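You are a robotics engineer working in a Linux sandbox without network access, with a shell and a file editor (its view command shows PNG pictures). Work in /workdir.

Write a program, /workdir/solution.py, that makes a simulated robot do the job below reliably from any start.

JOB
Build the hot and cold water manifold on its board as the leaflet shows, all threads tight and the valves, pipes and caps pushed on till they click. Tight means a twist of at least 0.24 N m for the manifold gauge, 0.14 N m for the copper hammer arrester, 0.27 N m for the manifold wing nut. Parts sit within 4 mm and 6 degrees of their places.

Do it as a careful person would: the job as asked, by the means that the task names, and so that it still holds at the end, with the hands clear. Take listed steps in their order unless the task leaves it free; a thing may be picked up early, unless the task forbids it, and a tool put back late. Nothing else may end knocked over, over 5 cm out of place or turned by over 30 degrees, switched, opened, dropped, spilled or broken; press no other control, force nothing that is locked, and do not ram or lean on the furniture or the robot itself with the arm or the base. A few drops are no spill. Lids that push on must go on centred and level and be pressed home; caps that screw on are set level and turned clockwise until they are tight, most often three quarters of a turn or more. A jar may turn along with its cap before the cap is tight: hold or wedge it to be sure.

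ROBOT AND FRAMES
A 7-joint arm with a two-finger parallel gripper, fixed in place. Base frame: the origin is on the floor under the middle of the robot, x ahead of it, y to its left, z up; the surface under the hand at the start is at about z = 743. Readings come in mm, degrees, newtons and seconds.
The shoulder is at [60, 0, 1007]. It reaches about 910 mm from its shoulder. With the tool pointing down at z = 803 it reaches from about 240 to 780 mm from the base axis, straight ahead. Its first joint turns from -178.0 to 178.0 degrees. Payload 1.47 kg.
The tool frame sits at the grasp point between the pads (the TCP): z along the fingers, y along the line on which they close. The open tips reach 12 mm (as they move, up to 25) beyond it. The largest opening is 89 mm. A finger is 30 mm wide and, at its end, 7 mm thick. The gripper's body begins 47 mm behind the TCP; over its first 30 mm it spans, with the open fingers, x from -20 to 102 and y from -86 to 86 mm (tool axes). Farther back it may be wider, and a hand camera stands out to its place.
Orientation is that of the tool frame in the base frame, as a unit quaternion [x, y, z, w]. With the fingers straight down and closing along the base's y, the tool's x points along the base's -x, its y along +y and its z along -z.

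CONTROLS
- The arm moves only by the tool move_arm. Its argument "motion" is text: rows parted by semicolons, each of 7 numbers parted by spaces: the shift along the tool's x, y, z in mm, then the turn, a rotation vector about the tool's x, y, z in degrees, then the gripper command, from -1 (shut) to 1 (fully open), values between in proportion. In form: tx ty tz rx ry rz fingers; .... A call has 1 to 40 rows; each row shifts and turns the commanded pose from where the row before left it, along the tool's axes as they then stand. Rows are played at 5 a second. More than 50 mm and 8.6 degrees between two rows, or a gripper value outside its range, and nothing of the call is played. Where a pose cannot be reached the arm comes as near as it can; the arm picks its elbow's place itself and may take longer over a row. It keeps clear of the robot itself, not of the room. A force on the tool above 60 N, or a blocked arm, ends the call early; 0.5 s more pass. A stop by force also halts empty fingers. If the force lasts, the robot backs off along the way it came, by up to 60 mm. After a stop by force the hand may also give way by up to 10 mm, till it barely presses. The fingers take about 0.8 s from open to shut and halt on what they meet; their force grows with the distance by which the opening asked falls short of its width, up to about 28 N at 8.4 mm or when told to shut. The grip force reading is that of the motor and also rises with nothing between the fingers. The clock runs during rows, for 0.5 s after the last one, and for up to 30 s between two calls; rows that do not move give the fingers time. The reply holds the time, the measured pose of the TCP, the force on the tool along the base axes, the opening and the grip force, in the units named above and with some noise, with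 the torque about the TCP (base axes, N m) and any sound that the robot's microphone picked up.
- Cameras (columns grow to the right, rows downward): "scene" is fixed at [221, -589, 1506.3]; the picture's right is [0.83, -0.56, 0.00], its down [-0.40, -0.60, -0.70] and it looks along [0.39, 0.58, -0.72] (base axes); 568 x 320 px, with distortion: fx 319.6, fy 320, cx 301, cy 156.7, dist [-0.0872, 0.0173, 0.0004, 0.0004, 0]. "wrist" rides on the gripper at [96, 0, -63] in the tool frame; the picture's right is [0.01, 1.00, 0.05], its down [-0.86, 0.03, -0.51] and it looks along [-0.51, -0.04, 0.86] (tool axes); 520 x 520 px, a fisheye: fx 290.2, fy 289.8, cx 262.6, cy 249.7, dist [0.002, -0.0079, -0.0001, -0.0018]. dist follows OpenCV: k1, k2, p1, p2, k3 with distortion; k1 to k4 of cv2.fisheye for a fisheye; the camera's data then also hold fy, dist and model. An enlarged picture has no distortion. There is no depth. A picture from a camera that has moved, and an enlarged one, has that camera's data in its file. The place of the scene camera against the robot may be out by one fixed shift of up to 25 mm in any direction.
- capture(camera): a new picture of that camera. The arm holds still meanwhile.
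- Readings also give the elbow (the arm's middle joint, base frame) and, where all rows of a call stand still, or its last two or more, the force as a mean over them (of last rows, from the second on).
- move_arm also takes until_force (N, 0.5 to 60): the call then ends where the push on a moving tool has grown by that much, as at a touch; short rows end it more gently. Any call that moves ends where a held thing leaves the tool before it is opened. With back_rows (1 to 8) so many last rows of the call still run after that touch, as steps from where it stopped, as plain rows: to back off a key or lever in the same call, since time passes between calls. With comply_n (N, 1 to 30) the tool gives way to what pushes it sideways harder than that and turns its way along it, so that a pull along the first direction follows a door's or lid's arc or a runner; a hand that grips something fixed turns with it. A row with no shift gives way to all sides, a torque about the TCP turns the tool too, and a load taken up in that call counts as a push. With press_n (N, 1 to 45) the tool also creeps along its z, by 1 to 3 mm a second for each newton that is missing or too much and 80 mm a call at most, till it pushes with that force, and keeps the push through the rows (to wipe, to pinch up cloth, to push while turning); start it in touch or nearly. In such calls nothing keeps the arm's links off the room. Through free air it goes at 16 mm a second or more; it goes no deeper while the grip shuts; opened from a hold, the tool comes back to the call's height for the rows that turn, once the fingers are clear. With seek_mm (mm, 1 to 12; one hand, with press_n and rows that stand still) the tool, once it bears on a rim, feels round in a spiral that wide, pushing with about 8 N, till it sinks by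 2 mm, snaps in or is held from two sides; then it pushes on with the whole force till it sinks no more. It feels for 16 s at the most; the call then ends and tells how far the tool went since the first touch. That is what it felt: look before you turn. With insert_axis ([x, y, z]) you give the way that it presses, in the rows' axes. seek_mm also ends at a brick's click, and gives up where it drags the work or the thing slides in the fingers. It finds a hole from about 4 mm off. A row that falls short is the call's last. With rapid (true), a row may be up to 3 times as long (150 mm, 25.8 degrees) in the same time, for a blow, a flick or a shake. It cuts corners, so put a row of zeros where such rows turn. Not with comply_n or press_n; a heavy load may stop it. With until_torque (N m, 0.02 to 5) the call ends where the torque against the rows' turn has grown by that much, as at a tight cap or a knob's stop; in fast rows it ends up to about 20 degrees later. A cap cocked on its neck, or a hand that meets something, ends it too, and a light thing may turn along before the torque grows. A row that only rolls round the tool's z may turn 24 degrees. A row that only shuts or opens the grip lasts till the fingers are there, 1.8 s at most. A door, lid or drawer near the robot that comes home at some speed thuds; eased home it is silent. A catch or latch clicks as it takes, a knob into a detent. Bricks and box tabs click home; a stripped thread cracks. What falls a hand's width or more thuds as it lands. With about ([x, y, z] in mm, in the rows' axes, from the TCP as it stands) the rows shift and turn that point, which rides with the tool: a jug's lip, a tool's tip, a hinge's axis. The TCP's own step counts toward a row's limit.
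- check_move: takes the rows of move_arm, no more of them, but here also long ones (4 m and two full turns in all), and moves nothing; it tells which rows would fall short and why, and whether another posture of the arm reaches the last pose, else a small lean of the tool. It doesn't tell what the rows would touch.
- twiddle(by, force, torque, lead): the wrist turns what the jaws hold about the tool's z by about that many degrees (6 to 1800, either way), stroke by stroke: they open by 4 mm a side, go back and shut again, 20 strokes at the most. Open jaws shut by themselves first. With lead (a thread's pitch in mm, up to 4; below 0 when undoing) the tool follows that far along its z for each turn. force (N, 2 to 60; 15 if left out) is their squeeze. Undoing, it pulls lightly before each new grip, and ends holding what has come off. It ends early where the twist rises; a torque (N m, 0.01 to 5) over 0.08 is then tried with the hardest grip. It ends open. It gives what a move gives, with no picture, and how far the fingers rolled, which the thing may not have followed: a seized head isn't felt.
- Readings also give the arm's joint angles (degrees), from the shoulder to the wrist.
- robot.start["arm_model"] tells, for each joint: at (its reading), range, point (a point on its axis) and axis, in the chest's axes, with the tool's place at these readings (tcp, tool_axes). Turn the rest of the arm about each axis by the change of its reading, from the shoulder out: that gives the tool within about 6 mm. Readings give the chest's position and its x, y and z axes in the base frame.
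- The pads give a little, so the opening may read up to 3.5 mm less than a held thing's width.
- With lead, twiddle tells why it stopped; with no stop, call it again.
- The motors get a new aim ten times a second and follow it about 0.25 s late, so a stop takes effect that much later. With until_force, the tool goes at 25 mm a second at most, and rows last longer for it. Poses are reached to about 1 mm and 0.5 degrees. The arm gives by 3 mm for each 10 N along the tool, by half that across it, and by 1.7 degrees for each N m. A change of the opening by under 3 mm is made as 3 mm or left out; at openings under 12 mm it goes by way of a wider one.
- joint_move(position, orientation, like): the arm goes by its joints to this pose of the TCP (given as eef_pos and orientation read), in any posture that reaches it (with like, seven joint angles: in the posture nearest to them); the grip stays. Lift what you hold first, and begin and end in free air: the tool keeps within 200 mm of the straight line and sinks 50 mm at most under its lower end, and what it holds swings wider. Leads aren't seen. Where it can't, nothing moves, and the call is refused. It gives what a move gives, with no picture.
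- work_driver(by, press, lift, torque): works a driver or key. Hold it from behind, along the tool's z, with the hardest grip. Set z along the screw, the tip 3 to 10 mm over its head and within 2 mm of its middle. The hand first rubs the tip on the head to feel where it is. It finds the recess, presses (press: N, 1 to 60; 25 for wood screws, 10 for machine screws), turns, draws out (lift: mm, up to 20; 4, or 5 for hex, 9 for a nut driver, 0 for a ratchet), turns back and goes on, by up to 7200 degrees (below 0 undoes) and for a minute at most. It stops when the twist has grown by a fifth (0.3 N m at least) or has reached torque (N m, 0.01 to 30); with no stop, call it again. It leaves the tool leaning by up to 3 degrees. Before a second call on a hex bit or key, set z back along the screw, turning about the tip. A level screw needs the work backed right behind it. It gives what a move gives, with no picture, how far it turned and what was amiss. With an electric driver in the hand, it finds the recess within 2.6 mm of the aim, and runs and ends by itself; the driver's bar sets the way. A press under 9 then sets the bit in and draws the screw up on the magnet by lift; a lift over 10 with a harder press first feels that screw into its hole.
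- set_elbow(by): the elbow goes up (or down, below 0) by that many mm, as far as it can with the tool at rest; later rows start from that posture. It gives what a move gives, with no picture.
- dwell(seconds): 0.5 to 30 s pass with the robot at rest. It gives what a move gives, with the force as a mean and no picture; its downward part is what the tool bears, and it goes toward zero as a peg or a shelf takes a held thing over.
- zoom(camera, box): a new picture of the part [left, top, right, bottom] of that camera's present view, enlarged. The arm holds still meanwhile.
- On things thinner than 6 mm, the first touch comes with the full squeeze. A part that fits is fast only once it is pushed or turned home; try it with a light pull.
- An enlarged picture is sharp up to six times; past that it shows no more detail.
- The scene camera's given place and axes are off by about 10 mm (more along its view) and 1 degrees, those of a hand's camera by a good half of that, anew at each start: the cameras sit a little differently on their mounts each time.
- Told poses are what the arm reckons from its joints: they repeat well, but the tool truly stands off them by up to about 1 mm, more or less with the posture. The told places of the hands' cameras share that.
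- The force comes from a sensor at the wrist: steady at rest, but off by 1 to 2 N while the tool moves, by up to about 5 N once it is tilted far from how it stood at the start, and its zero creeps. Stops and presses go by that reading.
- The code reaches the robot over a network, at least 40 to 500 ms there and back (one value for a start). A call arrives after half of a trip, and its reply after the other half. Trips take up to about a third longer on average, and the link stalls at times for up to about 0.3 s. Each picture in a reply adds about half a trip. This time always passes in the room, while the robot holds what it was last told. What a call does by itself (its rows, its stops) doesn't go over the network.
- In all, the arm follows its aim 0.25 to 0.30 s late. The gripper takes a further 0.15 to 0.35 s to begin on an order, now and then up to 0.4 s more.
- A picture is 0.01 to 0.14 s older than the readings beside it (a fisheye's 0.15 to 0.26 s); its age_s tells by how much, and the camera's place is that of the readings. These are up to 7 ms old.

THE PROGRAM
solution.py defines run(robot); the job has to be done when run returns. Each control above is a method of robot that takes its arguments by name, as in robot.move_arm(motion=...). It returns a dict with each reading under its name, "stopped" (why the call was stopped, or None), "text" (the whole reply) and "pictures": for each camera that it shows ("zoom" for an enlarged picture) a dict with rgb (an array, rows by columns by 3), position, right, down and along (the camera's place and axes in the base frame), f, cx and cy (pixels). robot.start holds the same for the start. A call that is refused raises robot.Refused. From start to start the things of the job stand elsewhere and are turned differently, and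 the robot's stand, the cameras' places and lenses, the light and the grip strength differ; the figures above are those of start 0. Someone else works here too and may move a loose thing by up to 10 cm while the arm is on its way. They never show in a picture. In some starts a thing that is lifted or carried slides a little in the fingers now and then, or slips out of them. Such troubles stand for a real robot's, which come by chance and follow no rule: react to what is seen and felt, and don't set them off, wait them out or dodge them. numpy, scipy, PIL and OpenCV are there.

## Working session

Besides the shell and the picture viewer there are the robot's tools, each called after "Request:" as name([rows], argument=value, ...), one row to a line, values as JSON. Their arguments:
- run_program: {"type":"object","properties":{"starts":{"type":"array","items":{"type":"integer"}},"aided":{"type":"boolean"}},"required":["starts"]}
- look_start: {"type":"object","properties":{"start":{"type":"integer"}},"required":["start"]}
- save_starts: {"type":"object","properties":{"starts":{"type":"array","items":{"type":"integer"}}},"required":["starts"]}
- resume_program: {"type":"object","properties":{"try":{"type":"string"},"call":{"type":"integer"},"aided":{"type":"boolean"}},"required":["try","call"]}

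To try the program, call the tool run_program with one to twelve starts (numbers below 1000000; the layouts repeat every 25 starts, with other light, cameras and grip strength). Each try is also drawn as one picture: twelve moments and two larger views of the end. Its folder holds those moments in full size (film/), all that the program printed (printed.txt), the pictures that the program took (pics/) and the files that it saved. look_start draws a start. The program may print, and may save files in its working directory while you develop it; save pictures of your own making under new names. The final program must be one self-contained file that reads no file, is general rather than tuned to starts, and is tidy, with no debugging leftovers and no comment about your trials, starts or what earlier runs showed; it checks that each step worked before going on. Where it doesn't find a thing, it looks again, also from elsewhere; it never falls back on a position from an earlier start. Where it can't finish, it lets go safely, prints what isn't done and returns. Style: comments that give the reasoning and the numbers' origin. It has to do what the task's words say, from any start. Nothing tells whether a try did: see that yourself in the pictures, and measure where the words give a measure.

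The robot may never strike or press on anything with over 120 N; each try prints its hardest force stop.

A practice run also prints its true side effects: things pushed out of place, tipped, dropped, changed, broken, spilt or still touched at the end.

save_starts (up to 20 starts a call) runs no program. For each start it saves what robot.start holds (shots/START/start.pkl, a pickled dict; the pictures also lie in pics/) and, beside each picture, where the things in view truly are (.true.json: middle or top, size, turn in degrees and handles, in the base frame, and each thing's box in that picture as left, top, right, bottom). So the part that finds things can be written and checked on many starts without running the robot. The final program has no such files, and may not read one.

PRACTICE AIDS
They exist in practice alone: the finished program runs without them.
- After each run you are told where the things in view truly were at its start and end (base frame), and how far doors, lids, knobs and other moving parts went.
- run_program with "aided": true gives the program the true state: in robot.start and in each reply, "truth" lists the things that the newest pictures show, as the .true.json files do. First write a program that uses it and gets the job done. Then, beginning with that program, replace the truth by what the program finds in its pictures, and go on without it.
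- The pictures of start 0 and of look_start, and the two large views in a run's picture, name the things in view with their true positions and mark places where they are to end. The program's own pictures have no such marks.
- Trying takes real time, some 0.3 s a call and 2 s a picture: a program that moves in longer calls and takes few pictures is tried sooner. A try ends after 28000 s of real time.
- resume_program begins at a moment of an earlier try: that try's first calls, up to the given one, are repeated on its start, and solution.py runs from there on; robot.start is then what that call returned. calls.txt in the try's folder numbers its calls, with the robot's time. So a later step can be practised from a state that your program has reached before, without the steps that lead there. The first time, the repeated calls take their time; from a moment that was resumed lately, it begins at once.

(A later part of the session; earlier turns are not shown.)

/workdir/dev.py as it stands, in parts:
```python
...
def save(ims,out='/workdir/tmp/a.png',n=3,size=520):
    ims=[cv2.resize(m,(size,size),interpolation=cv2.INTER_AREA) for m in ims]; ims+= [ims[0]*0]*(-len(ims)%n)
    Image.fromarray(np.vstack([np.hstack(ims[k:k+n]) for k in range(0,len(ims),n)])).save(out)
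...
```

View /workdir/tmp/end_montage_0.png

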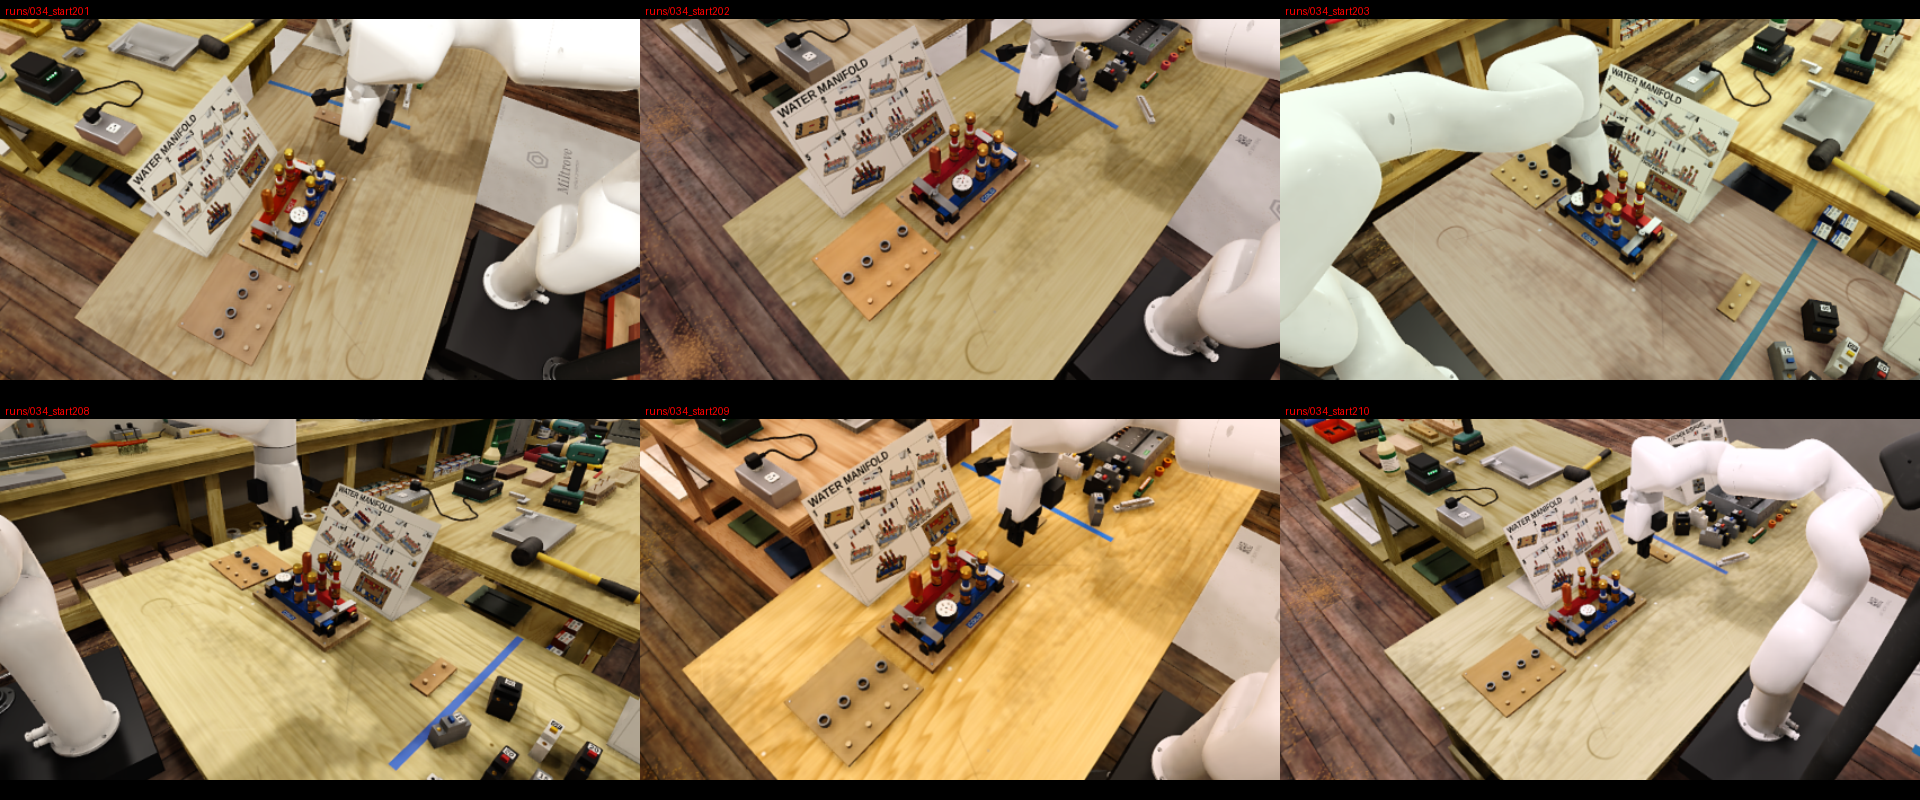

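View /workdir/tmp/end_montage_1.png

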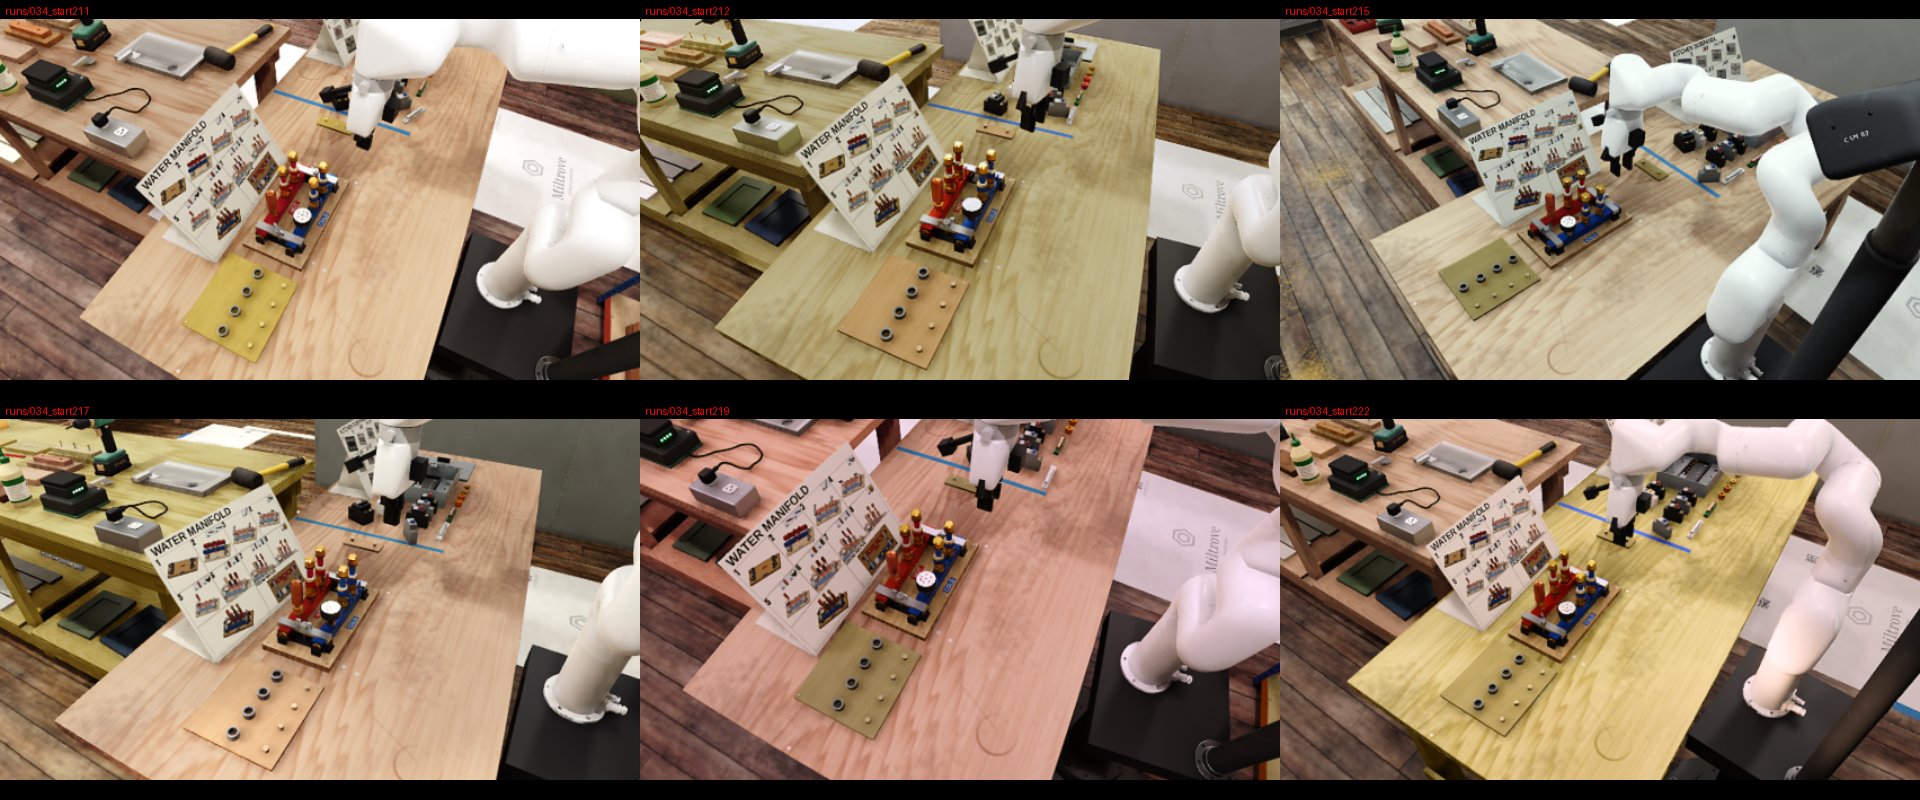

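```bash
cd /workdir && sed -n 1,520p solution.py
```

```text
"""Builds the hot and cold water manifold on its board, in the leaflet's order.

Every part is a small solid model whose outlines are fitted to the wrist camera's pictures.
The board serves first as a target on which that camera is calibrated, and it gives the
height of the bench and the size of the kit. Each part is then looked at again just before it
is gripped, measured in the hand, and fitted by touch; depth, clicks, torque and a last look
tell whether it is home. Units are mm, degrees, N and N m, in the base frame unless noted.
"""
import copy
from collections import namedtuple
from contextlib import suppress
from functools import cached_property
from itertools import product

import cv2
import numpy as np
from scipy.optimize import least_squares
from scipy.spatial import ConvexHull
from scipy.spatial.transform import Rotation

UP = np.array([0.0, 0.0, 1.0])
ANY, RED, BLUE, BRASS, COPPER, STEEL, WHITE, DARK, HOLE = range(9)


class Mishap(Exception):
    """A step went wrong in such a way that it can be tried anew."""


# ------------------------------------------------------------------------------- geometry

def turn(x=0.0, y=0.0, z=0.0):
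    """The matrix of a rotation vector."""
    return Rotation.from_rotvec([x, y, z], degrees=True).as_matrix()


def turn_vector(matrix):
    return Rotation.from_matrix(matrix).as_rotvec(degrees=True)


def angle_between(a, b):
    return np.degrees(np.arccos(np.clip(np.dot(a, b), -1, 1)))


def swing(a, b):
    """The rotation vector of the least turn that takes unit vector a to b."""
    return unit(np.cross(a, b)) * angle_between(a, b)


def unit(v):
    return v / np.maximum(np.linalg.norm(v, axis=-1, keepdims=True), 1e-9)


def bearing(v):
    return np.degrees(np.arctan2(v[1], v[0]))


def wrap(angle, period=360.0):
    return (angle + period / 2) % period - period / 2


class Frame:
    """A place p and axes R. Calling it takes points out of it; @ chains two frames."""

    def __init__(self, p=(0, 0, 0), R=None):
        self.p = np.array(p, float)
        self.R = np.eye(3) if R is None else R

    def __call__(self, points):
        return np.asarray(points, float) @ self.R.T + self.p

    def __matmul__(self, other):
        return Frame(self(other.p), self.R @ other.R)

    def inverse(self):
        back = np.linalg.inv(self.R)
        return Frame(-back @ self.p, back)

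    def moved(self, shift, spin=(0, 0, 0)):
        """Shifted, and turned about its own origin, along the outer axes."""
        return Frame(self.p + shift, turn(*spin) @ self.R)

    @property
    def yaw(self):
        return bearing(self.R[:, 0])

    @property
    def tilt(self):
        return angle_between(UP, self.R[:, 2])


def lathe(*rings, at=(0, 0), sides=24, start=0):
    """Corners of a turned solid, given as (radius, height) rings."""
    angles = np.radians(start + np.arange(sides) * 360 / sides)
    return np.array([[at[0] + r * np.cos(a), at[1] + r * np.sin(a), z]
                     for r, z in rings for a in angles])


def block(xs, ys, zs):
    return np.array([[x, y, z] for x in xs for y in ys for z in zs], float)


def span(half, middle=0.0):
    return middle - half, middle + half


def faces(corners):
    """The planes of a convex solid, as rows (outward normal, offset)."""
    return np.unique(ConvexHull(corners).equations.round(5), axis=0)


def hidden(points, eye, solids):
    """Which points are cut off from the eye by one of the convex solids."""
    result = np.zeros(len(points), bool)
    for planes in solids:
        height = points @ planes[:, :3].T + planes[:, 3]
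        rate = (eye - points) @ planes[:, :3].T
        at = -height / np.where(abs(rate) < 1e-9, 1e-9, rate)
        result |= (np.where(rate < 0, at, 0).max(1, initial=0)
                   < np.where(rate >= 0, at, 1).min(1, initial=1))
    return result


def outside(points, solids):
    """How far each point lies outside the convex solids at least; below 0 is inside."""
    return np.min([(points @ s[:, :3].T + s[:, 3]).max(-1) for s in solids], 0)


class Shape:
    """Coloured convex solids and flat, level marks, sampled along edges and over the skin."""

    handle = None  # Of a valve: its last solid, as a shape of its own.

    def __init__(self, solids, marks=(), step=1.5, scale=1.0):
        solids = [(colour, corners * scale) for colour, corners in solids]
        self.solids = [faces(corners) for _, corners in solids]
        self.corners = np.vstack([corners for _, corners in solids])
        low, high = self.corners.min(0), self.corners.max(0)
        marks = [(colour, corners * scale,  # One with a solid over it faces down.
                  UP * np.sign(outside(corners * scale + UP, self.solids).max()))
                 for colour, corners in marks]
        self.middle, self.height = (low + high) / 2, high[2]
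        self.radius = np.linalg.norm(self.corners - self.middle, axis=1).max()
        edges, skin, colours = [], [], []
        dice = np.random.default_rng(0)

        def add_edge(a, b, left, right):
            count = max(1, round(np.linalg.norm(b - a) / step))
            edges.extend((a + (b - a) * (k + 0.5) / count, unit(b - a), left, right)
                         for k in range(count))

        for colour, corners in solids:
            hull = ConvexHull(corners)
            normals, triangles = hull.equations[:, :3], corners[hull.simplices]
            for f, others in enumerate(hull.neighbors):
                for k, g in enumerate(others):
                    if g > f and normals[f] @ normals[g] < 0.9999:
                        add_edge(*np.delete(triangles[f], k, 0), normals[f], normals[g])
            sides = triangles[:, 1:] - triangles[:, :1]
            area = np.linalg.norm(np.cross(sides[:, 0], sides[:, 1]), axis=1) / 2
            for f in dice.choice(len(area), int(area.sum() / (2 * step) ** 2), p=area / area.sum()):
                skin.append((dice.dirichlet([1, 1, 1]) @ triangles[f], normals[f]))
                colours.append(colour)
        for colour, corners, normal in marks:
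            inner = (corners[::3] + 2 * corners.mean(0)) / 3
            skin += [(point, normal) for point in inner]
            colours += [colour] * len(inner)
        skin, colours = np.array(skin), np.array(colours)
        for colour, corners, normal in marks:
            for a, b in zip(corners, np.roll(corners, 1, 0)):
                add_edge(a, b, normal, normal)
            over = faces(np.vstack([corners - UP, corners + UP]))
            colours[outside(skin[:, 0], [over]) < 0] = colour
        bare = outside(skin[:, 0] + 0.6 * skin[:, 1], self.solids) > 0.5  # Skips thin ledges too.
        self.skin, self.normals, self.colours = skin[bare, 0], skin[bare, 1], colours[bare]
        edges = np.array(edges)
        edges = edges[outside(edges[:, 0] + 0.1 * (edges[:, 2] + edges[:, 3]), self.solids) > 0]
        self.points, self.tangents, self.left, self.right = edges.transpose(1, 0, 2)
        bend = (self.left * self.right).sum(1)
        self.crease = (bend < 0.9) | (bend > 0.9999)  # Not the facets that stand for a curve.

    def outline(self, eye, most=2000):
        """Indices of the edge points that show from the eye, as silhouette or as crease."""
        sight = eye - self.points
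        a, b = (sight * self.left).sum(1) > 0, (sight * self.right).sum(1) > 0
        index = np.flatnonzero((a ^ b) | (self.crease & a & b))
        index = index[::1 + len(index) // most]
        lifted = self.points[index] + 0.1 * (self.left[index] + self.right[index])
        return index[~hidden(lifted, eye, self.solids)]

    def front(self, eye, up, most=300):
        """Indices of the skin points whose colour tells something from the eye.

        Pale faces and holes take on the bench's colour unless they face up, and a hole is
        dark only if it is seen straight on.
        """
        facing = (unit(eye - self.skin) * self.normals).sum(1)
        pale = (self.colours == STEEL) | (self.colours == WHITE) | (self.colours == HOLE)
        telling = np.where(pale, self.normals @ up > 0.5, self.colours != ANY)
        index = np.flatnonzero(telling & (facing > np.where(self.colours == HOLE, 0.85, 0.25)))
        index = index[::1 + len(index) // most]
        return index[~hidden(self.skin[index] + 0.2 * self.normals[index], eye, self.solids)]


# -------------------------------------------------------------------------------- the kit
# Sizes are measured from close pictures of the parts. A whole kit is larger or smaller by a
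# few percent, which the board tells. Heights count from a part's foot.

BOARD_THICK, TRAY_THICK = 18.4, 8.0
LABELS = np.array([[15.9, 0, 0], [-76.8, 0, 0]])  # HOT and COLD; x runs from cold to hot.
TRUNK_X, SADDLE_Y, SADDLE_FLOOR, STUD_TOP = 44.72, 111.62, 5.0, 57.4
PORT_X, PORT_TOP, STUBS_X, STUB_TOP = -61.77, 47.2, (5.02, 61.5), 53.3  # Along a trunk.
VALVE_TOP, PIPE_TOP = 54.2, 70.0


def stud(y=0.0):
    return STEEL, lathe((4, 4), (4, STUD_TOP - 1), (3, STUD_TOP), at=(0, y), sides=16)


def board_shape(scale=1.0):
    solids = [(ANY, block(span(89), span(164.1), (-BOARD_THICK, 0)))]
    marks = [(colour, block(span(7.8, at[0]), span(24.75), [0])[[0, 1, 3, 2]])
             for colour, at in zip((RED, BLUE), LABELS)]
    for end in (-1, 1):
        y = end * SADDLE_Y
        solids += [stud(y), (DARK, block(span(70.2), span(14.5, y), (0, 3.6)))]
        for x in span(TRUNK_X):
            solids.append((DARK, block(span(11.6, x), (end * 139.2, end * 144.6), (0, 21.7))))
            solids += [(DARK, block(span(3.15, wall), span(13.6, y), (0, 21.4)))
                       for wall in span(18.95, x)]
        marks += [(ANY, lathe((3.07, 1.5), at=(x, end * 152.3), sides=12)) for x in span(77.3)]
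    return Shape(solids, marks, 2.5, scale)


def trunk_shape(colour, scale):
    solids = [(colour, block(span(133), span(14.5), (0, 29.3)))]
    for x, r, top, metal in [(PORT_X, 6.1, PORT_TOP, BRASS)] + [(x, 7.8, STUB_TOP, COPPER)
                                                                for x in STUBS_X]:
        solids += [(metal, lathe((r, 34.4), (r, top - 0.95), (r - 0.95, top), at=(x, 0))),
                   (BRASS, lathe((12.7, 29.3), (12.7, 33.4), (11.7, 34.4), at=(x, 0), sides=6,
                                 start=30))]
    return Shape(solids, (), 3.0, scale)


def strap_shape(scale):
    solids = [(STEEL, block(span(11), span(67.4), (7.7, 15)))]
    solids += [(STEEL, block(span(11), span(2.9, y), (0, 8))) for y in span(64.5)]
    return Shape(solids, [(HOLE, lathe((4.24, z), sides=36)) for z in (7.7, 15)], 2.5, scale)


def nut_shape(scale):
    solids = [(STEEL, lathe((8.9, 0), (8.9, 12.4)))]
    solids += [(STEEL, block(span(5.85, x), span(2.4), (5.4, 21.4))) for x in span(14.35)]
    return Shape(solids, [(HOLE, lathe((4.23, z))) for z in (0, 12.4)], 1.2, scale)


def socket():
    """The threaded foot and the neck of gauge and arrester."""
    return [(BRASS, lathe((11.2, 0), (11.2, 15))), (BRASS, lathe((7.9, 14), (7.9, 24)))]


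def gauge_shape(scale):
    case = DARK, lathe((24.82, 23.3), (24.82, 43.35), (23.82, 44.35), sides=48)
    marks = [(WHITE, lathe((22.53, 44.35), sides=48)), (ANY, lathe((6.5, 0)))]
    return Shape([case, *socket()], marks, 1.8, scale)


def arrester_shape(scale):
    chamber = COPPER, lathe((8.6, 22), (14.32, 28.6), (14.32, 82.6), (13.7, 84.6), (10, 90))
    return Shape([chamber, *socket()], [(ANY, lathe((6.5, 0)))], 1.8, scale)


def valve_shape(colour, scale):
    solids = [(DARK, lathe((13.7, 1.2), (13.7, 5.4))), (colour, lathe((13.7, 37.3), (13.7, 53.4))),
              (BRASS, lathe((13.4, 0), (13.4, 20))),
              (BRASS, lathe((13.4, 20), (13.4, 37.4), sides=6, start=30)),
              (BRASS, lathe((13.75, 53.3), (13.75, 53.7), (13.2, VALVE_TOP))),
              (colour, block(span(5.2), (-22.3, -18.2), (12.6, 43.3)))]
    shape = Shape(solids, [(ANY, lathe((9.2, z))) for z in (0, VALVE_TOP)], 1.5, scale)
    shape.handle = Shape(solids[-1:], (), 0.8, scale)
    return shape


def pipe_shape(colour, scale):
    solids = [(colour, lathe((6.9, 0), (7.84, 1), (7.84, PIPE_TOP - 0.8), (7.04, PIPE_TOP))),
              (STEEL, lathe((10.3, 18.5), (10.3, 24.8)))]
    return Shape(solids, [(HOLE, lathe((5.64, z))) for z in (0, PIPE_TOP)], 1.3, scale)


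def cap_shape(scale):
    solids = [(BRASS, lathe((12.47, 0), (12.47, 21.3), (9, 24.3))),
              (DARK, lathe((12.75, 1.2), (12.75, 5.4)))]
    return Shape(solids, [(ANY, lathe((r, 0))) for r in (8.1, 9.3)], 1.3, scale)


def rack_shape(scale):
    """The cups and pegs on the tray. They are looked for only so that the fingers avoid them."""
    ys = (np.arange(4) - 1.5) * 54.9
    solids = [(STEEL, lathe((13, 0), (13, 14.3), at=(0, y))) for y in ys]
    solids += [(ANY, lathe((5.9, 0), (5.9, 10), at=(-74.6, y), sides=16)) for y in ys]
    return Shape(solids, [(ANY, lathe((8.5, 14.3), at=(0, y))) for y in ys], 1.8, scale)


# count: how many the kit has. period: the turn after which it looks the same; 0 if its turn is
# of no account. tips: how high on it the fingertips end, enough to clear what stands beside its
# seat. grips: the tool's yaws against the part's own. falls: the turns about its x and y that
# lay it on its other faces; from the first of them it can be stood up in one grip.
Kind = namedtuple("Kind", "name shape count period tips grips falls", defaults=[1, 0, 0, (), ()])


def kit(scale):
    anyhow, over = range(0, 360, 15), [(90, 0), (180, 0)]
    by_handle = [0, 180] + [side + off for side in (90, 270) for off in (-20, -10, 0, 10, 20)]
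    kinds = [Kind("rack", rack_shape(scale)),
             Kind("strap", strap_shape(scale), 2, 180, 2.5, (90, 270), over + [(0, 90)]),
             Kind("wing nut", nut_shape(scale), 2, 180, 3.5, (0, 90, 180, 270), over + [(126, 0)]),
             Kind("gauge", gauge_shape(scale), 1, 0, 24.0, anyhow, over + [(60, 0)]),
             Kind("arrester", arrester_shape(scale), 1, 0, 52.0, anyhow, over),
             Kind("cap", cap_shape(scale), 4, 0, 2.5, anyhow, over)]
    for word, colour in (("red", RED), ("blue", BLUE)):
        trunk, valve = trunk_shape(colour, scale), valve_shape(colour, scale)
        kinds += [Kind(f"{word} trunk", trunk, 1, 360, 6.0, (0, 180), [(90, 0), (-90, 0)]),
                  Kind(f"{word} valve", valve, 2, 360, 32.0, by_handle, [(0, 90), (0, 180)]),
                  Kind(f"{word} pipe", pipe_shape(colour, scale), 2, 0, 36.0, anyhow, over)]
    return {kind.name: kind._replace(tips=kind.tips * scale) for kind in kinds}


# base: the step whose part carries this one. seat, yaw: where on that its foot belongs.
# travel: how far above the seat it first meets the base. slack: how far above the seat it may
# come to rest once it has entered. joint: how it is made fast. torque: the twist asked for.
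Step = namedtuple("Step", "name kind base seat yaw travel slack joint torque", defaults=[0])


def leaflet():
    """The leaflet's steps. Red goes by the HOT label, the threaded ports point to the left,
    and the valves' handles to the front. The low gauge precedes the tall arrester, which the
    leaflet shows in the same panel, so that the hand has room to turn it."""
    lines = (("hot", "red", TRUNK_X), ("cold", "blue", -TRUNK_X))
    ends = (("left", SADDLE_Y), ("right", -SADDLE_Y))
    outlets = [(line, colour, number, x) for line, colour, _ in lines
               for number, x in enumerate(STUBS_X, 1)]
    steps = [Step(f"{line} trunk", f"{colour} trunk", "board", (x, 0, SADDLE_FLOOR), -90,
                  16.7, 2.5, "lay") for line, colour, x in lines]
    steps += [Step(f"{end} strap", "strap", "board", (0, y, 28.3), 90, 21.4, 2.5, "lay")
              for end, y in ends]
    steps += [Step(f"{end} wing nut", "wing nut", "board", (0, y, 42.8), 0, 14.6, 11, "screw", 0.27)
              for end, y in ends]
    steps += [Step(name, name, base, (PORT_X, 0, PORT_TOP - 12), 0, 12, 8.5, "screw", torque)
              for name, base, torque in (("gauge", "cold trunk", 0.24),
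                                         ("arrester", "hot trunk", 0.14))]
    steps += [Step(f"{line} valve {n}", f"{colour} valve", f"{line} trunk",
                   (x, 0, STUB_TOP - 18), 0, 18, 14, "push") for line, colour, n, x in outlets]
    steps += [Step(f"{line} pipe {n}", f"{colour} pipe", f"{line} valve {n}",
                   (0, 0, VALVE_TOP - 18), 0, 18, 14, "push") for line, colour, n, _ in outlets]
    steps += [Step(f"{line} cap {n}", "cap", f"{line} pipe {n}",
                   (0, 0, PIPE_TOP - 16.7), 0, 16.7, 13, "push") for line, _, n, _ in outlets]
    return steps


def hand_solids(opening):
    """Body, camera, wrist and fingers of the hand, in the tool frame."""
    across = span(76 + opening / 9)
    return [block((-24, 45), across, (-77, -47)), block(span(45), across, (-160, -77)),
            block((45, 118), span(22), (-120, -45)), lathe((62, -300), (62, -160), sides=12),
            *finger_solids(opening)]


def finger_solids(opening):
    gap, tip, solids = opening / 2, fingertip(opening), []
    for side in ([1, 1, 1], [1, -1, 1]):
        knuckle = np.vstack([block(span(19), (gap + 2, gap + 21), [tip - 38]),
                             block(span(21), (gap + 2, gap + 43), [-47])])
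        solids += [side * block(span(15), (gap, gap + 7.5), (tip - 17, tip)),
                   side * block(span(15), (gap, gap + 12.5), (tip - 43, tip - 16)), side * knuckle]
    return solids


def fingertip(opening):
    """How far the fingertips stand beyond the TCP. They swing on links of 55 mm."""
    return np.sqrt(55.0 ** 2 - (opening / 2 - 8.94) ** 2) - 30.0


# --------------------------------------------------------------------------------- seeing

COARSE, FINE = (2.0, 1.5, 1.2, 1.0), (0.7, 0.5, 0.4, 0.3)  # Reaches of a fit's rounds.
# Levels of a model's agreement with pictures. True parts were measured to reach 0.25 to 0.65 in
# wide views, 0.3 to 0.75 in close ones and over 0.42 in the hand; chance edges stay lower.
RECOGNISED, CONFIRMED, CERTAIN = 0.17, 0.25, 0.35


def ramp(value, zero, one):
    return np.clip((value - zero) / (one - zero), 0, 1)


def sample(image, pixels):
    pixels = pixels.astype(np.float32)
    return cv2.remap(image, pixels[..., 0], pixels[..., 1], cv2.INTER_LINEAR,
                     borderMode=cv2.BORDER_REPLICATE)


def colour_votes(rgb):
    """How well each pixel fits each of the colours ANY to HOLE, from 0 to 1.

    The limits are wide, for the colour cast changes and metal mirrors both lamps and shade.
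    """
    r, g, b = np.moveaxis(rgb.astype(np.float32) + 8, -1, 0)
    most, least = np.maximum(np.maximum(r, g), b), np.minimum(np.minimum(r, g), b)
    strength, hue = 1 - least / most, (g - b) / np.maximum(r - b, 1)  # Hue 0 is red, 1 yellow.
    glint = ramp(np.minimum(r, g) + 70 * ramp(1 - b / r, 0.42, 0.55), 235, 255)
    warm = ramp(1 - b / r + 0.08 * ramp(hue, 0.7, 0.85), 0.5, 0.68)
    grey, dark = ramp(strength, 0.36, 0.2), ramp(most, 95, 55)
    return np.array([np.ones_like(r), ramp(1 - g / r, 0.35, 0.55) * ramp(hue, 0.38, 0.23),
                     ramp(b / r, 0.95, 1.35), np.maximum(warm * ramp(hue, 0.2, 0.35), glint),
                     np.maximum(warm * ramp(hue, 0.08, 0.18) * ramp(hue, 0.75, 0.55), glint),
                     grey * ramp(most, 35, 65), grey * ramp(most, 110, 170), dark, dark])


def colour_score(votes, colours):
    """Joins the votes of skin points. Each colour counts alike, however small its patch."""
    groups = [colours == colour for colour in set(colours)]
    if not groups:
        return 0.0
    logs = [np.log(0.05 + 0.95 * votes[..., group].mean(-1)) for group in groups]
    return np.exp(np.average(logs, 0, [min(group.sum(), 10) for group in groups]))


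class View:
    """One picture of the wrist camera, with the pose and the opening of the hand that took it."""

    BINS, REACH = 8, 320  # Edge directions, and half the side of the plan made for searching.

    def __init__(self, picture, mount, opening, correction):
        self.rgb, self.opening = picture["rgb"], opening
        self.told = camera_frame(picture)
        self.tool = self.told @ mount.inverse()
        self.fingers = [faces(self.tool(s)) for s in finger_solids(opening)]
        self.focal = np.array([picture["f"], picture.get("fy", picture["f"])])
        self.bend = np.r_[picture["dist"][::-1], 1] if picture.get("model") == "fisheye" else None
        # Pixel middles are whole numbers here. The fisheye's picture lies a further quarter
        # of a pixel off, as measured against enlarged pictures of the same things.
        self.centre = np.r_[picture["cx"], picture["cy"]] - (0.5 if self.bend is None else 0.75)
        self.correct(correction)
        self.plans, self.in_colour = {}, True

    def correct(self, correction):
        self.camera = self.told @ Frame(correction[:3], turn(*correction[3:6]))

    def from_hand(self):
        """The same picture in the tool frame, for a held part. That is known for what it is,
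        and mirrors the fingers, so its colours are not asked."""
        view = copy.copy(self)
        view.camera, view.in_colour = self.tool.inverse() @ self.camera, False
        view.fingers = [faces(solid) for solid in finger_solids(self.opening)]
        return view

    def project(self, points):
        local = (np.asarray(points, float) - self.camera.p) @ self.camera.R
        off = np.maximum(np.hypot(local[..., :1], local[..., 1:2]), 1e-9)
        angle = np.minimum(np.arctan2(off, local[..., 2:]), 1.3)
        out = np.tan(angle) if self.bend is None else angle * np.polyval(self.bend, angle ** 2)
        return self.centre + self.focal * local[..., :2] * out / off

    def level(self, height):
        """The pixels of a level grid of 1 mm under the camera."""
        cells = np.arange(-self.REACH, self.REACH)
        x, y = np.meshgrid(self.camera.p[0] + cells, self.camera.p[1] + cells, indexing="ij")
        return self.project(np.stack([x, y, np.full_like(x, height)], -1))

    def framed(self, pixels):
        """Whether pixels lie well inside the picture, and inside a fisheye's round image."""
        inside = ((pixels > 6) & (pixels < np.array(self.rgb.shape[1::-1]) - 7)).all(-1)
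        off = np.linalg.norm((pixels - self.centre) / self.focal, axis=-1)
        return inside & ((np.arctan(off) if self.bend is None else off) < 1.0)

    def shows(self, points, blockers=()):
        points = np.atleast_2d(points)
        return (self.framed(self.project(points))
                & ~hidden(points, self.camera.p, [*self.fingers, *blockers]))

    def pixels_per_mm(self, point):
        return self.focal[0] / np.linalg.norm(point - self.camera.p)

    @cached_property
    def tone(self):
        """Log brightness, in which an edge is as strong in the shade as in the light."""
        return cv2.GaussianBlur(np.log(self.rgb.astype(np.float32) + 20), (0, 0),
                                1.0 if self.bend is None else 0.6)

    def edges(self, shape, frame, reach, blockers=()):
        """Looks across the model's outline for the nearest clear edge, within about reach mm.

        Gives the model's points, the pixels found, the outline's normals, and weights 0 to 1.
        """
        index = shape.outline(frame.inverse()(self.camera.p))
        index = index[self.shows(frame(shape.points[index]), blockers)]
        points = shape.points[index]
        pixels = self.project(frame(points))
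        if not len(index):
            return points, pixels, pixels, np.zeros(0)
        along = unit(self.project(frame(points + 0.01 * shape.tangents[index])) - pixels)
        across = along[:, ::-1] * [1, -1]
        width = max(reach * self.pixels_per_mm(frame(points.mean(0))), 1.0)
        steps = np.arange(-int(2 * width) - 2, int(2 * width) + 3)
        line = pixels[:, None] + steps[:, None] * across[:, None]
        before, here, after = (sample(self.tone, line + k * along[:, None]) for k in (-1.5, 0, 1.5))
        profile = (before + here + after) / 3
        slope = np.linalg.norm(profile[:, 2:] - profile[:, :-2], axis=2) / 2
        left, peak, right = slope[:, :-2], slope[:, 1:-1], slope[:, 2:]
        offset = steps[2:-2] + np.clip(
            (left - right) / np.minimum(2 * (left + right) - 4 * peak, -1e-9), -0.5, 0.5)
        # An edge that runs another way than the outline changes along it too, and is discounted.
        clear = np.maximum(peak - np.linalg.norm(after - before, axis=2)[:, 2:-2] / 2.5 - 0.01, 0)
        merit = ((peak > left) & (peak >= right)) * clear / (clear + 0.05)
        merit = merit * np.exp(-0.5 * (offset / width) ** 2)
        best = np.arange(len(index)), merit.argmax(1)
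        return points, pixels + offset[best][:, None] * across, across, merit[best]

    def plan(self, height):
        """The picture laid on a level plane at 1 mm a cell, as layers of edges and colours."""
        if height not in self.plans:
            pixels = self.level(height)
```

```bash
cd /workdir && tail -n 25 runs/034_start201/calls.txt | cut -c1-170; ls runs/034_start201/pics | tail -n 24; sed -n 1480,1856p solution.py
```

```text
1244 2321.0 s move_arm
1245 2322.4 s move_arm
1246 2323.9 s move_arm
1247 2325.3 s move_arm
1248 2326.8 s move_arm
1249 2329.2 s move_arm
1250 2330.7 s move_arm
1251 2332.3 s move_arm
1252 2334.6 s move_arm
1253 2336.3 s move_arm
1254 2337.1 s move_arm
1255 2340.3 s move_arm
1256 2341.9 s move_arm
1257 2343.4 s move_arm
1258 2344.8 s move_arm
1259 2346.3 s move_arm
1260 2347.7 s move_arm
1261 2349.2 s move_arm
1262 2352.6 s move_arm
1263 2354.2 s move_arm
1264 2355.9 s move_arm
1265 2356.0 s zoom
1266 2358.2 s move_arm
1267 2358.2 s zoom
1268 2361.2 s move_arm
952_zoom.json
952_zoom.png
954_zoom.json
954_zoom.png
958_zoom.json
958_zoom.png
962_zoom.json
962_zoom.png
968_zoom.json
968_zoom.png
971_zoom.json
971_zoom.png
972_zoom.json
972_zoom.png
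984_zoom.json
984_zoom.png
986_zoom.json
986_zoom.png
988_zoom.json
988_zoom.png
992_zoom.json
992_zoom.png
999_zoom.json
999_zoom.png
    def confirm(self, part, views):
        """Measures a loose part on close views. If it has been moved, it is searched for."""
        bench, before, fits = self.bench, Part(part.kind, part.frame), []
        blockers = bench.blockers(part.middle, part)
        shifts = [0, *lathe((4, 0), sides=6), *lathe((8, 0), sides=12), 7 * UP, -7 * UP]
        leans = [*lathe((6, 0), sides=6), *lathe((12, 0), sides=12)]  # A pipe's cup allows 13.
        for merit, frame in part.rivals:
            part.refit([*map(frame.moved, shifts), *(frame.moved(0, lean) for lean in leans)],
                       views, blockers)
            scores = [likeness(part.shape, part.frame, view, blockers, share=0.4) for view in views]
            scores = [score for score in scores if score is not None] or [0]
            fits.append((merit * (min(scores) + 0.01), frame, part.frame, scores))
        fits.sort(key=lambda entry: -entry[0])
        best, _, part.frame, scores = fits[0]
        part.rivals = [(part.rivals[0][0] * merit / best, frame) for merit, frame, _, _ in fits]
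        enough = 1.3 * CERTAIN if bench.astray(part) else CONFIRMED
        if min(scores) < RECOGNISED or len(views) > 1 and np.mean(scores) < enough:
            bench.loose.remove(part)
            if max(scores) < CERTAIN:  # Or else something has only hidden it.
                bench.doubt([part])
            if part.rivals[0][0] > CONFIRMED or max(scores) > CERTAIN:
                bench.lost = before
            bench.search_near(before.middle)
            raise Mishap("the part is not where it was")

    def pick(self, step):
        """Looks at a part from above and from close by, grips it and lifts it."""
        hand, bench = self.hand, self.bench
        part, pose, width = self.choose(step, self.find(step.kind))
        hand.width = width + self.ROOM + 6
        bench.stand_over(part.middle, np.r_[pose[:3] + 60 * UP, pose[3], 0, 0])
        views = [hand.close_up(around(part.points, 12))]
        self.confirm(part, views)
        misses = [np.linalg.norm(tip - part.middle) < part.shape.radius + 20 for tip in self.failed]
        if sum(misses) >= 6:  # Three tries, with two fingers each.
            self.drag_clear(part)
            raise Mishap("the part had to be moved clear first")
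        _, pose, width = self.choose(step, [part])
        hand.width = width + self.ROOM + 6
        over = UP * (part.points[:, 2].max() + 38 - pose[2])  # The fingertips just over its top.
        bench.travel(shifted(pose, over))
        self.lower(reachable(shifted(pose, over)))
        hand.go(hand.aim)
        views.append(hand.close_up(around(part.points, 10)))
        self.confirm(part, views)
        _, pose, width = self.choose(step, [part], pose)
        hand.width = width + self.ROOM
        hand.go(reachable(np.r_[pose[:2], hand.aim[2] - 3, pose[3:]]), still=2)
        if hand.feel(pose, 5, step=5):  # A finger has landed on something; it may be deep enough.
            pose = shifted(hand.aim, 0.7 * UP)
            if not part.holds(frame_of(pose) @ Frame(UP * fingertip(width)), width):
                raise Mishap("the fingers met something on their way down")
            hand.go(pose, still=1)
        hand.grip(0)
        bench.loose.remove(part)
        if hand.opening < 4 or part.standing and abs(hand.opening - width) > 3.5:
            bench.released = part
            raise Mishap("the fingers did not close on the part")
        grip = frame_of(pose).inverse() @ part.frame
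        off = (hand.frame.inverse() @ part.frame).p - grip.p
        bench.held = Part(part.kind, grip.moved(off * [1, 0, 1]))  # The fingers centre it along y.
        self.planned, self.failed, self.first_hold = [], [], hand.opening
        hand.go(reachable(shifted(pose, 40 * UP)), step=8, still=0)
        if not part.standing:
            raise Mishap("the part has to be stood up first")

    def touch(self, top):
        """Sets the shut fingertips on a part's top, and gives the pose at which they rest."""
        hand, bench, things = self.hand, self.bench, self.bench.obstacles()
        poses = [reachable(np.r_[top + 60 * UP, easy_yaw(top) + yaw, 0, 0])
                 for yaw in sorted(range(-90, 91, 15), key=abs)]
        poses = [shifted(pose, top - fingertips(pose, 0)[0]) for pose in poses]
        things = things[things[:, 2] > top[2] + 1]
        pose = min(poses, key=lambda pose: bench.crowding(pose, 0, things))
        bench.travel(shifted(pose, 25 * UP))
        hand.grip(0)
        self.lower(shifted(pose, 22 * UP))
        if not hand.feel(shifted(pose, -6 * UP), 4, step=2):
            raise Mishap("the fingertips did not meet the part")
        return np.r_[pose[:2], hand.pose[2], pose[3:]]

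    def drag_clear(self, part):
        """Rolls or drags a part away from what it lies against."""
        bench, points = self.bench, part.points
        solids = bench.fitted["board"].solids + bench.blockers(part.middle, part)
        upper, free = points[points[:, 2] > part.middle[2]], bench.board((-200, 0, 0))
        way = max(lathe((1, 0), sides=16), key=lambda way: 2 * way @ unit(free - part.middle)
                  + min(outside(upper + 10 * way, solids).min(), 10))
        bench.loose.remove(part)
        bench.released, self.planned, self.failed = part, [], []
        pose = self.touch(np.r_[part.middle[:2], points[:, 2].max()] + 3 * way)
        self.hand.bear_down(pose, 5)
        self.hand.bear_down(shifted(pose, 22 * way), 5)

    def release(self):
        hand, bench = self.hand, self.bench
        bench.released, bench.held = Part(bench.held.kind, hand.frame @ bench.held.frame), None
        hand.grip(hand.opening + 9)
        hand.resync()

    def lower(self, pose):
        hand = self.hand
        if np.linalg.norm((pose - hand.aim)[:3]) > 1 and hand.feel(pose, 5, step=5):
            raise Mishap("the hand met something on its way down")

    def rise(self, height=45):
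        """Draws the hand back along its fingers, so that they lift nothing when they lean."""
        back = -height * frame_of(self.hand.aim).R[:, 2]
        self.hand.go(reachable(shifted(self.hand.aim, back)), step=10, still=0)

    def measure_grip(self):
        """Measures how the held part sits in the fingers, where it may have slid or swung."""
        held = self.bench.held
        views = [self.hand.close_up(self.hand.frame(around(held.points, 8))).from_hand()]
        steady = fit(held.shape, held.frame, views, (0.4, 0.3, 0.5, 0.2, 0.5, 0.5), (1, 1) + FINE)
        pinch = Frame((0, 0, 10))
        swings = np.arange(-4, 5) * min(6, 200 / held.shape.radius)
        guesses = [pinch.moved((x, 0, z), (0, angle, 0)) @ pinch.inverse() @ held.frame
                   for x in range(-9, 10, 3) for z in range(-6, 25, 3) for angle in swings]
        score, slid = best_fit(held.shape, guesses, views, (3, 0.3, 3, 0.2, 5, 0.5), tries=5)
        if score < CERTAIN:
            raise Mishap("the part does not sit in the hand as it should")
        held.frame = slid if score > 1.15 * agreement(held.shape, steady, views) else steady

    def measure_base(self, step, views):
        """Measures the part that is to carry the held one. If it has come off, it is due again."""
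        bench, tilt = self.bench, 0.1 if "trunk" in step.base else 1.0
        base = bench.fitted[step.base]
        blockers = bench.blockers(self.seat(step).p, base)
        base.frame = fit(base.shape, base.frame, views, (1, 1, 0.5, tilt, tilt, 0.3),
                         (1.2, 1) + FINE, blockers)
        score = likeness(base.shape, base.frame, views[-1], blockers, share=0)
        if score is not None and score < 0.5 * RECOGNISED:
            del bench.fitted[step.base]
            raise Mishap(f"the {step.base} has come off")

    def insert(self, step):
        """Carries the held part to its seat, enters it, starts its joint and lets go."""
        hand, bench = self.hand, self.bench
        base, travel = bench.fitted[step.base], step.travel * self.scale
        things = bench.obstacles()

        def best_pose(near=None):
            poses = self.seat_poses(step, bench.held.frame)
            if not poses:
                raise Mishap("the part cannot be fitted as it is held")
            return min(poses, key=lambda pose: self.seat_cost(step, pose, hand.opening, things)
                       if near is None else abs(pose[3] - near[3]))

        def look_at_base():
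            mouth = self.seat(step)(travel * UP)
            view = hand.close_up(around(mouth - 15 * UP, min(base.shape.radius / 3 + 15, 65)))
            view.fingers += Part(bench.held.kind, view.tool @ bench.held.frame).solids
            return view

        pose = best_pose()
        views = []
        if step.base != "board":  # The board is fixed, and known from the calibration.
            bench.stand_over(self.seat(step).p, pose)
            views.append(look_at_base())
        bench.travel(shifted(pose, UP * (travel + 35)))
        hand.heard = ""
        for _ in range(4):
            hand.go(shifted(pose, UP * (travel + 35)), step=10)
            self.measure_grip()
            if hand.opening < self.first_hold - 1:
                raise Mishap("the part has nearly slid out of the fingers")
            if views:
                views[1:] = [look_at_base()]
                self.measure_base(step, views)
            pose = best_pose(pose)
            if self.enter(step, pose):
                break
        else:
            self.rise(30)
            raise Mishap("the part does not go into its seat")
        seated, pose[:3] = pose[2], hand.pose[:3]
        try:
            if step.joint == "screw":
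                self.start_thread(step, pose)
            elif step.joint == "push":
                self.push(pose, 3, 28, seated - 3)  # Beyond these the part slides in the fingers.
        finally:
            self.release()
        if step.joint != "screw":
            self.rise()
        return bench.released

    def enter(self, step, pose):
        """Lowers the held part toward the seated pose; tells whether it went in.

        A nut has less play than the arm has errors. A part that lands on the rim is therefore
        rubbed round in growing circles, so lightly that it does not tilt in the fingers.
        """
        hand, travel, radius = self.hand, step.travel * self.scale, 0.0
        hand.go(shifted(pose, UP * (travel + 8)), step=8, still=2)
        hand.go(shifted(pose, UP * (travel + 3)), still=2)
        if not hand.feel(shifted(pose, UP * (travel - 4)), 3.5, step=1):
            hand.feel(shifted(pose, -3 * UP), 4, step=2)
            if hand.pose[2] - pose[2] < step.slack * self.scale:
                return True
        rim = np.r_[pose[:2], hand.pose[2], pose[3:]]
        while hand.pose[2] - pose[2] > travel - 3.5:
            if hand.pose[2] < rim[2] - 0.7:
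                rim[:3], radius = hand.pose[:3], 0.0
            radius, depth = radius + 0.35, pose[2] + travel - rim[2]
            if radius > (1.1 if depth > 2 else 2.5) or depth < -3:
                break
            hand.bear_down(rim, 3.5, radius)
        hand.bear_down(np.r_[hand.pose[:3], pose[3:]], 0)
        hand.feel(np.r_[hand.aim[:2], pose[2] - 3, pose[3:]], 4, step=2)
        # A push fit that is past its chamfers of 2 mm may jam. Drawn back then, it could pull off
        # what it sits on; so it is pushed on.
        slack = travel - 2 if step.joint == "push" else step.slack * self.scale
        return hand.pose[2] - pose[2] < slack

    def clicked(self):
        return "snap" in self.hand.heard or "click" in self.hand.heard

    def push(self, pose, more, most, lowest=0.0):
        """Pushes down by more and more until a click, that force or that height, then eases."""
        hand, pose, rest = self.hand, pose.copy(), min(self.hand.force[2], 0)
        for force in range(8, most + 11, more):
            if self.clicked() or hand.force[2] - rest > most or pose[2] < lowest:
                break
            hand.bear_down(pose, force)
            pose[2] = hand.pose[2]
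        hand.bear_down(pose, 0)

    def push_with_fingertips(self, step):
        """Presses on the part's top with the shut hand, harder than a grip can."""
        top = self.seat(step)(UP * self.bench.kinds[step.kind].shape.height)
        self.push(self.touch(top), 6, 44)  # Such fits take 42 N at most.
        self.rise()
        if not self.clicked():
            print(f"{step.name}: pushed with full force, but no click was heard.")

    def start_thread(self, step, pose):
        """A third of a turn under a light push, about the part's axis however it is held."""
        hand, axis = self.hand, Frame(self.seat(step).p)
        held_at = axis.inverse() @ frame_of(pose)
        poses = [pose_of(axis.moved(-3 * UP, -angle * UP) @ held_at) for angle in range(0, 121, 6)]
        hand.play([row for p in poses for row in hand.rows_to(p, 10, 8)], until_torque=0.15)
        hand.resync()

    def screw(self, step, part):
        """Runs the part down its thread in strokes of the wrist, then tightens it."""
        hand, kind, seat = self.hand, part.kind, self.seat(step)
        winged, wings = kind.period > 0, part.frame.yaw
        wide = 2 * np.linalg.norm(kind.shape.corners[:, :2], axis=1).max() + 10
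        seated, width, _ = Part(kind, seat).pinch(seat @ Frame(UP * kind.tips, DOWN))
        seated = seated[:3]
        first, last = easy_yaw(seated) + 160, easy_yaw(seated) - (20 if winged else 90)
        left = np.clip(part.frame.p[2] - seat.p[2], 0, step.slack)  # The pitch is 1.35.
        hand.grip(wide)
        if np.linalg.norm(hand.aim[:2] - seated[:2]) > 20:
            self.bench.travel(np.r_[seated + UP * 30, hand.aim[3], 0, 0])
            self.lower(np.r_[seated + UP * (left + 2), hand.aim[3], 0, 0])
        for _ in range(20):
            # The wings have to lie between the pads again, so a nut is taken half a turn back.
            yaw = first + 5 - (first + 5 - wings) % 180 if winged else first
            hand.go(np.r_[seated + UP * (left + 2), hand.aim[3], 0, 0], still=0)
            hand.roll(yaw - hand.aim[3])
            hand.go(np.r_[seated + UP * left, yaw, 0, 0], still=1)
            hand.grip(0)
            if abs(hand.opening - width) > 3.5:
                raise Mishap("the fingers did not close on the part")
            # Slow near the end, so that the stop comes before the twist is too much.
            met = hand.roll(last - yaw, 16 if left > 2 else 5, until_torque=0.1)
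            left = max(left - 1.35 * self.scale * (yaw - hand.pose[3]) / 360, 0)
            tight = met and self.tighten(step, 3 if winged else 0.5)
            wings = hand.pose[3]
            hand.grip(wide)
            if met:
                hand.resync()
            if tight:
                self.rise()
                return
        raise Mishap("the thread does not get tight")

    def tighten(self, step, angle):
        """Turns on in small steps until the part holds clearly more than the twist asked for.
        At a thread's end each degree adds 0.6 N m, unless wings give by prising the pads apart."""
        hand = self.hand
        for _ in range(100):
            if hand.aim[3] < easy_yaw(hand.aim) - 165:
                break
            hand.roll(-angle, 1.6, still=1)
            if hand.twist > step.torque + 0.13:
                hand.wait()
                if hand.twist > step.torque + 0.07:
                    return True
        return False

    def look_at_seat(self, step):
        """The part that is seen to have entered the step's seat, or None."""
        hand, bench, seat = self.hand, self.bench, self.seat(step)
        kind = bench.kinds[step.kind]
        points = Part(kind, seat).points
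        pose = np.r_[seat.p[:2], points[:, 2].max() + 50, hand.aim[3], 0, 0]
        if np.linalg.norm((pose - hand.aim)[:2]) > 40:
            pose[3] = easy_yaw(pose)
        bench.travel(pose)
        views = [hand.close_up(around(points, 10))]
        bench.stand_over(seat.p, pose)
        views.append(hand.close_up(around(points, 10)))
        spins = range(0, kind.period, 12) if kind.period and step.joint == "screw" else [0]
        guesses = [seat.moved(UP * up, UP * spin) for up in np.arange(0, step.travel, 3)
                   for spin in spins]
        score, frame = best_fit(kind.shape, guesses, views, (1.5, 1.5, 3, 1, 1, 5),
                                bench.blockers(seat.p))
        part, off = Part(kind, frame), frame.p - seat.p
        part.find_handle(views, bench.blockers(seat.p))
        if score > CONFIRMED and np.linalg.norm(off[:2]) < 2.5 and off[2] < step.slack:
            return part
        return None

    def check(self, step):
        """Sees that the part is well within the 4 mm and 6 degrees allowed; squares it if not."""
        hand, seat = self.hand, self.seat(step)
        for _ in range(3):
            part = self.look_at_seat(step)
            if not part or np.linalg.norm(part.frame.p - seat.p) > 3 or part.frame.tilt > 4:
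                raise Mishap("the part is not home in its seat")
            askew = wrap(part.frame.yaw - seat.yaw, part.kind.period or 1)
            if step.joint == "screw" or abs(askew) < 3:
                self.bench.fitted[step.name] = part
                return
            _, pose, width = self.choose(step, [part])
            hand.width = width + self.ROOM
            self.bench.travel(pose)
            self.lower(pose)
            hand.grip(0)
            hand.roll(-askew, 2, still=2, until_torque=0.4)
            hand.grip(width + self.ROOM)
            self.rise()
        raise Mishap("the part stays askew")

    def let_go(self):
        """Frees the hand after a mishap; a part that it still holds is set down on the bench."""
        hand, bench = self.hand, self.bench
        for _ in range(3):
            with suppress(Mishap):
                hand.wait()
                hand.resync()
                if bench.held and hand.opening > 4:
                    self.set_down()
                break
        with suppress(Mishap):
            if bench.held:
                self.release()
            elif hand.width == 0:
                hand.grip(hand.opening + 9)
            self.rise()

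    def set_down(self):
        hand, bench = self.hand, self.bench
        bench.travel(shifted(bench.free_place(), 40 * UP))
        with suppress(Mishap):
            self.measure_grip()
        pose = bench.free_place()
        bench.travel(shifted(pose, 25 * UP))
        if not hand.feel(shifted(pose, 6 * UP), 4, step=5):
            hand.feel(shifted(pose, -40 * UP), 3, step=1.5)


def run(robot):
    due = leaflet()
    try:
        job = Job(Hand(robot))
        while due:
            job.do(due[0])
            due = [step for step in leaflet() if step.name not in job.bench.fitted]
        job.rise(80)
    except (Mishap, robot.Refused) as mishap:
        print(f"Stopped: {mishap}.")
    print(f"Not done: {', '.join(step.name for step in due)}." if due else "The job is done.")
```

```bash
cd /workdir && python3 -c "
from PIL import Image, ImageDraw
import glob, os, numpy as np
ds=sorted(glob.glob('runs/034_start*'))
M=Image.new('RGB',(480*4,440*3))
for i,d in enumerate(ds):
    im=Image.open(sorted(glob.glob(d+'/film/11_*'))[0]).convert('RGB')
    c={'201':(290,205),'202':(322,172),'203':(325,212),'208':(312,195),'209':(316,195),'210':(322,200),'211':(298,200),'212':(325,195),'215':(300,215),'217':(312,205),'219':(292,170),'222':(298,200)}[d[-3:]]
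    im=im.crop((c[0]-72,c[1]-66,c[0]+72,c[1]+66)).resize((480,440),Image.LANCZOS)
    ImageDraw.Draw(im).text((5,5),d[-3:],fill=(255,0,0))
    M.paste(im,((i%4)*480,(i//4)*440))
M.save('tmp/end_montage_2.png')
"
```

```text
(no output)
```

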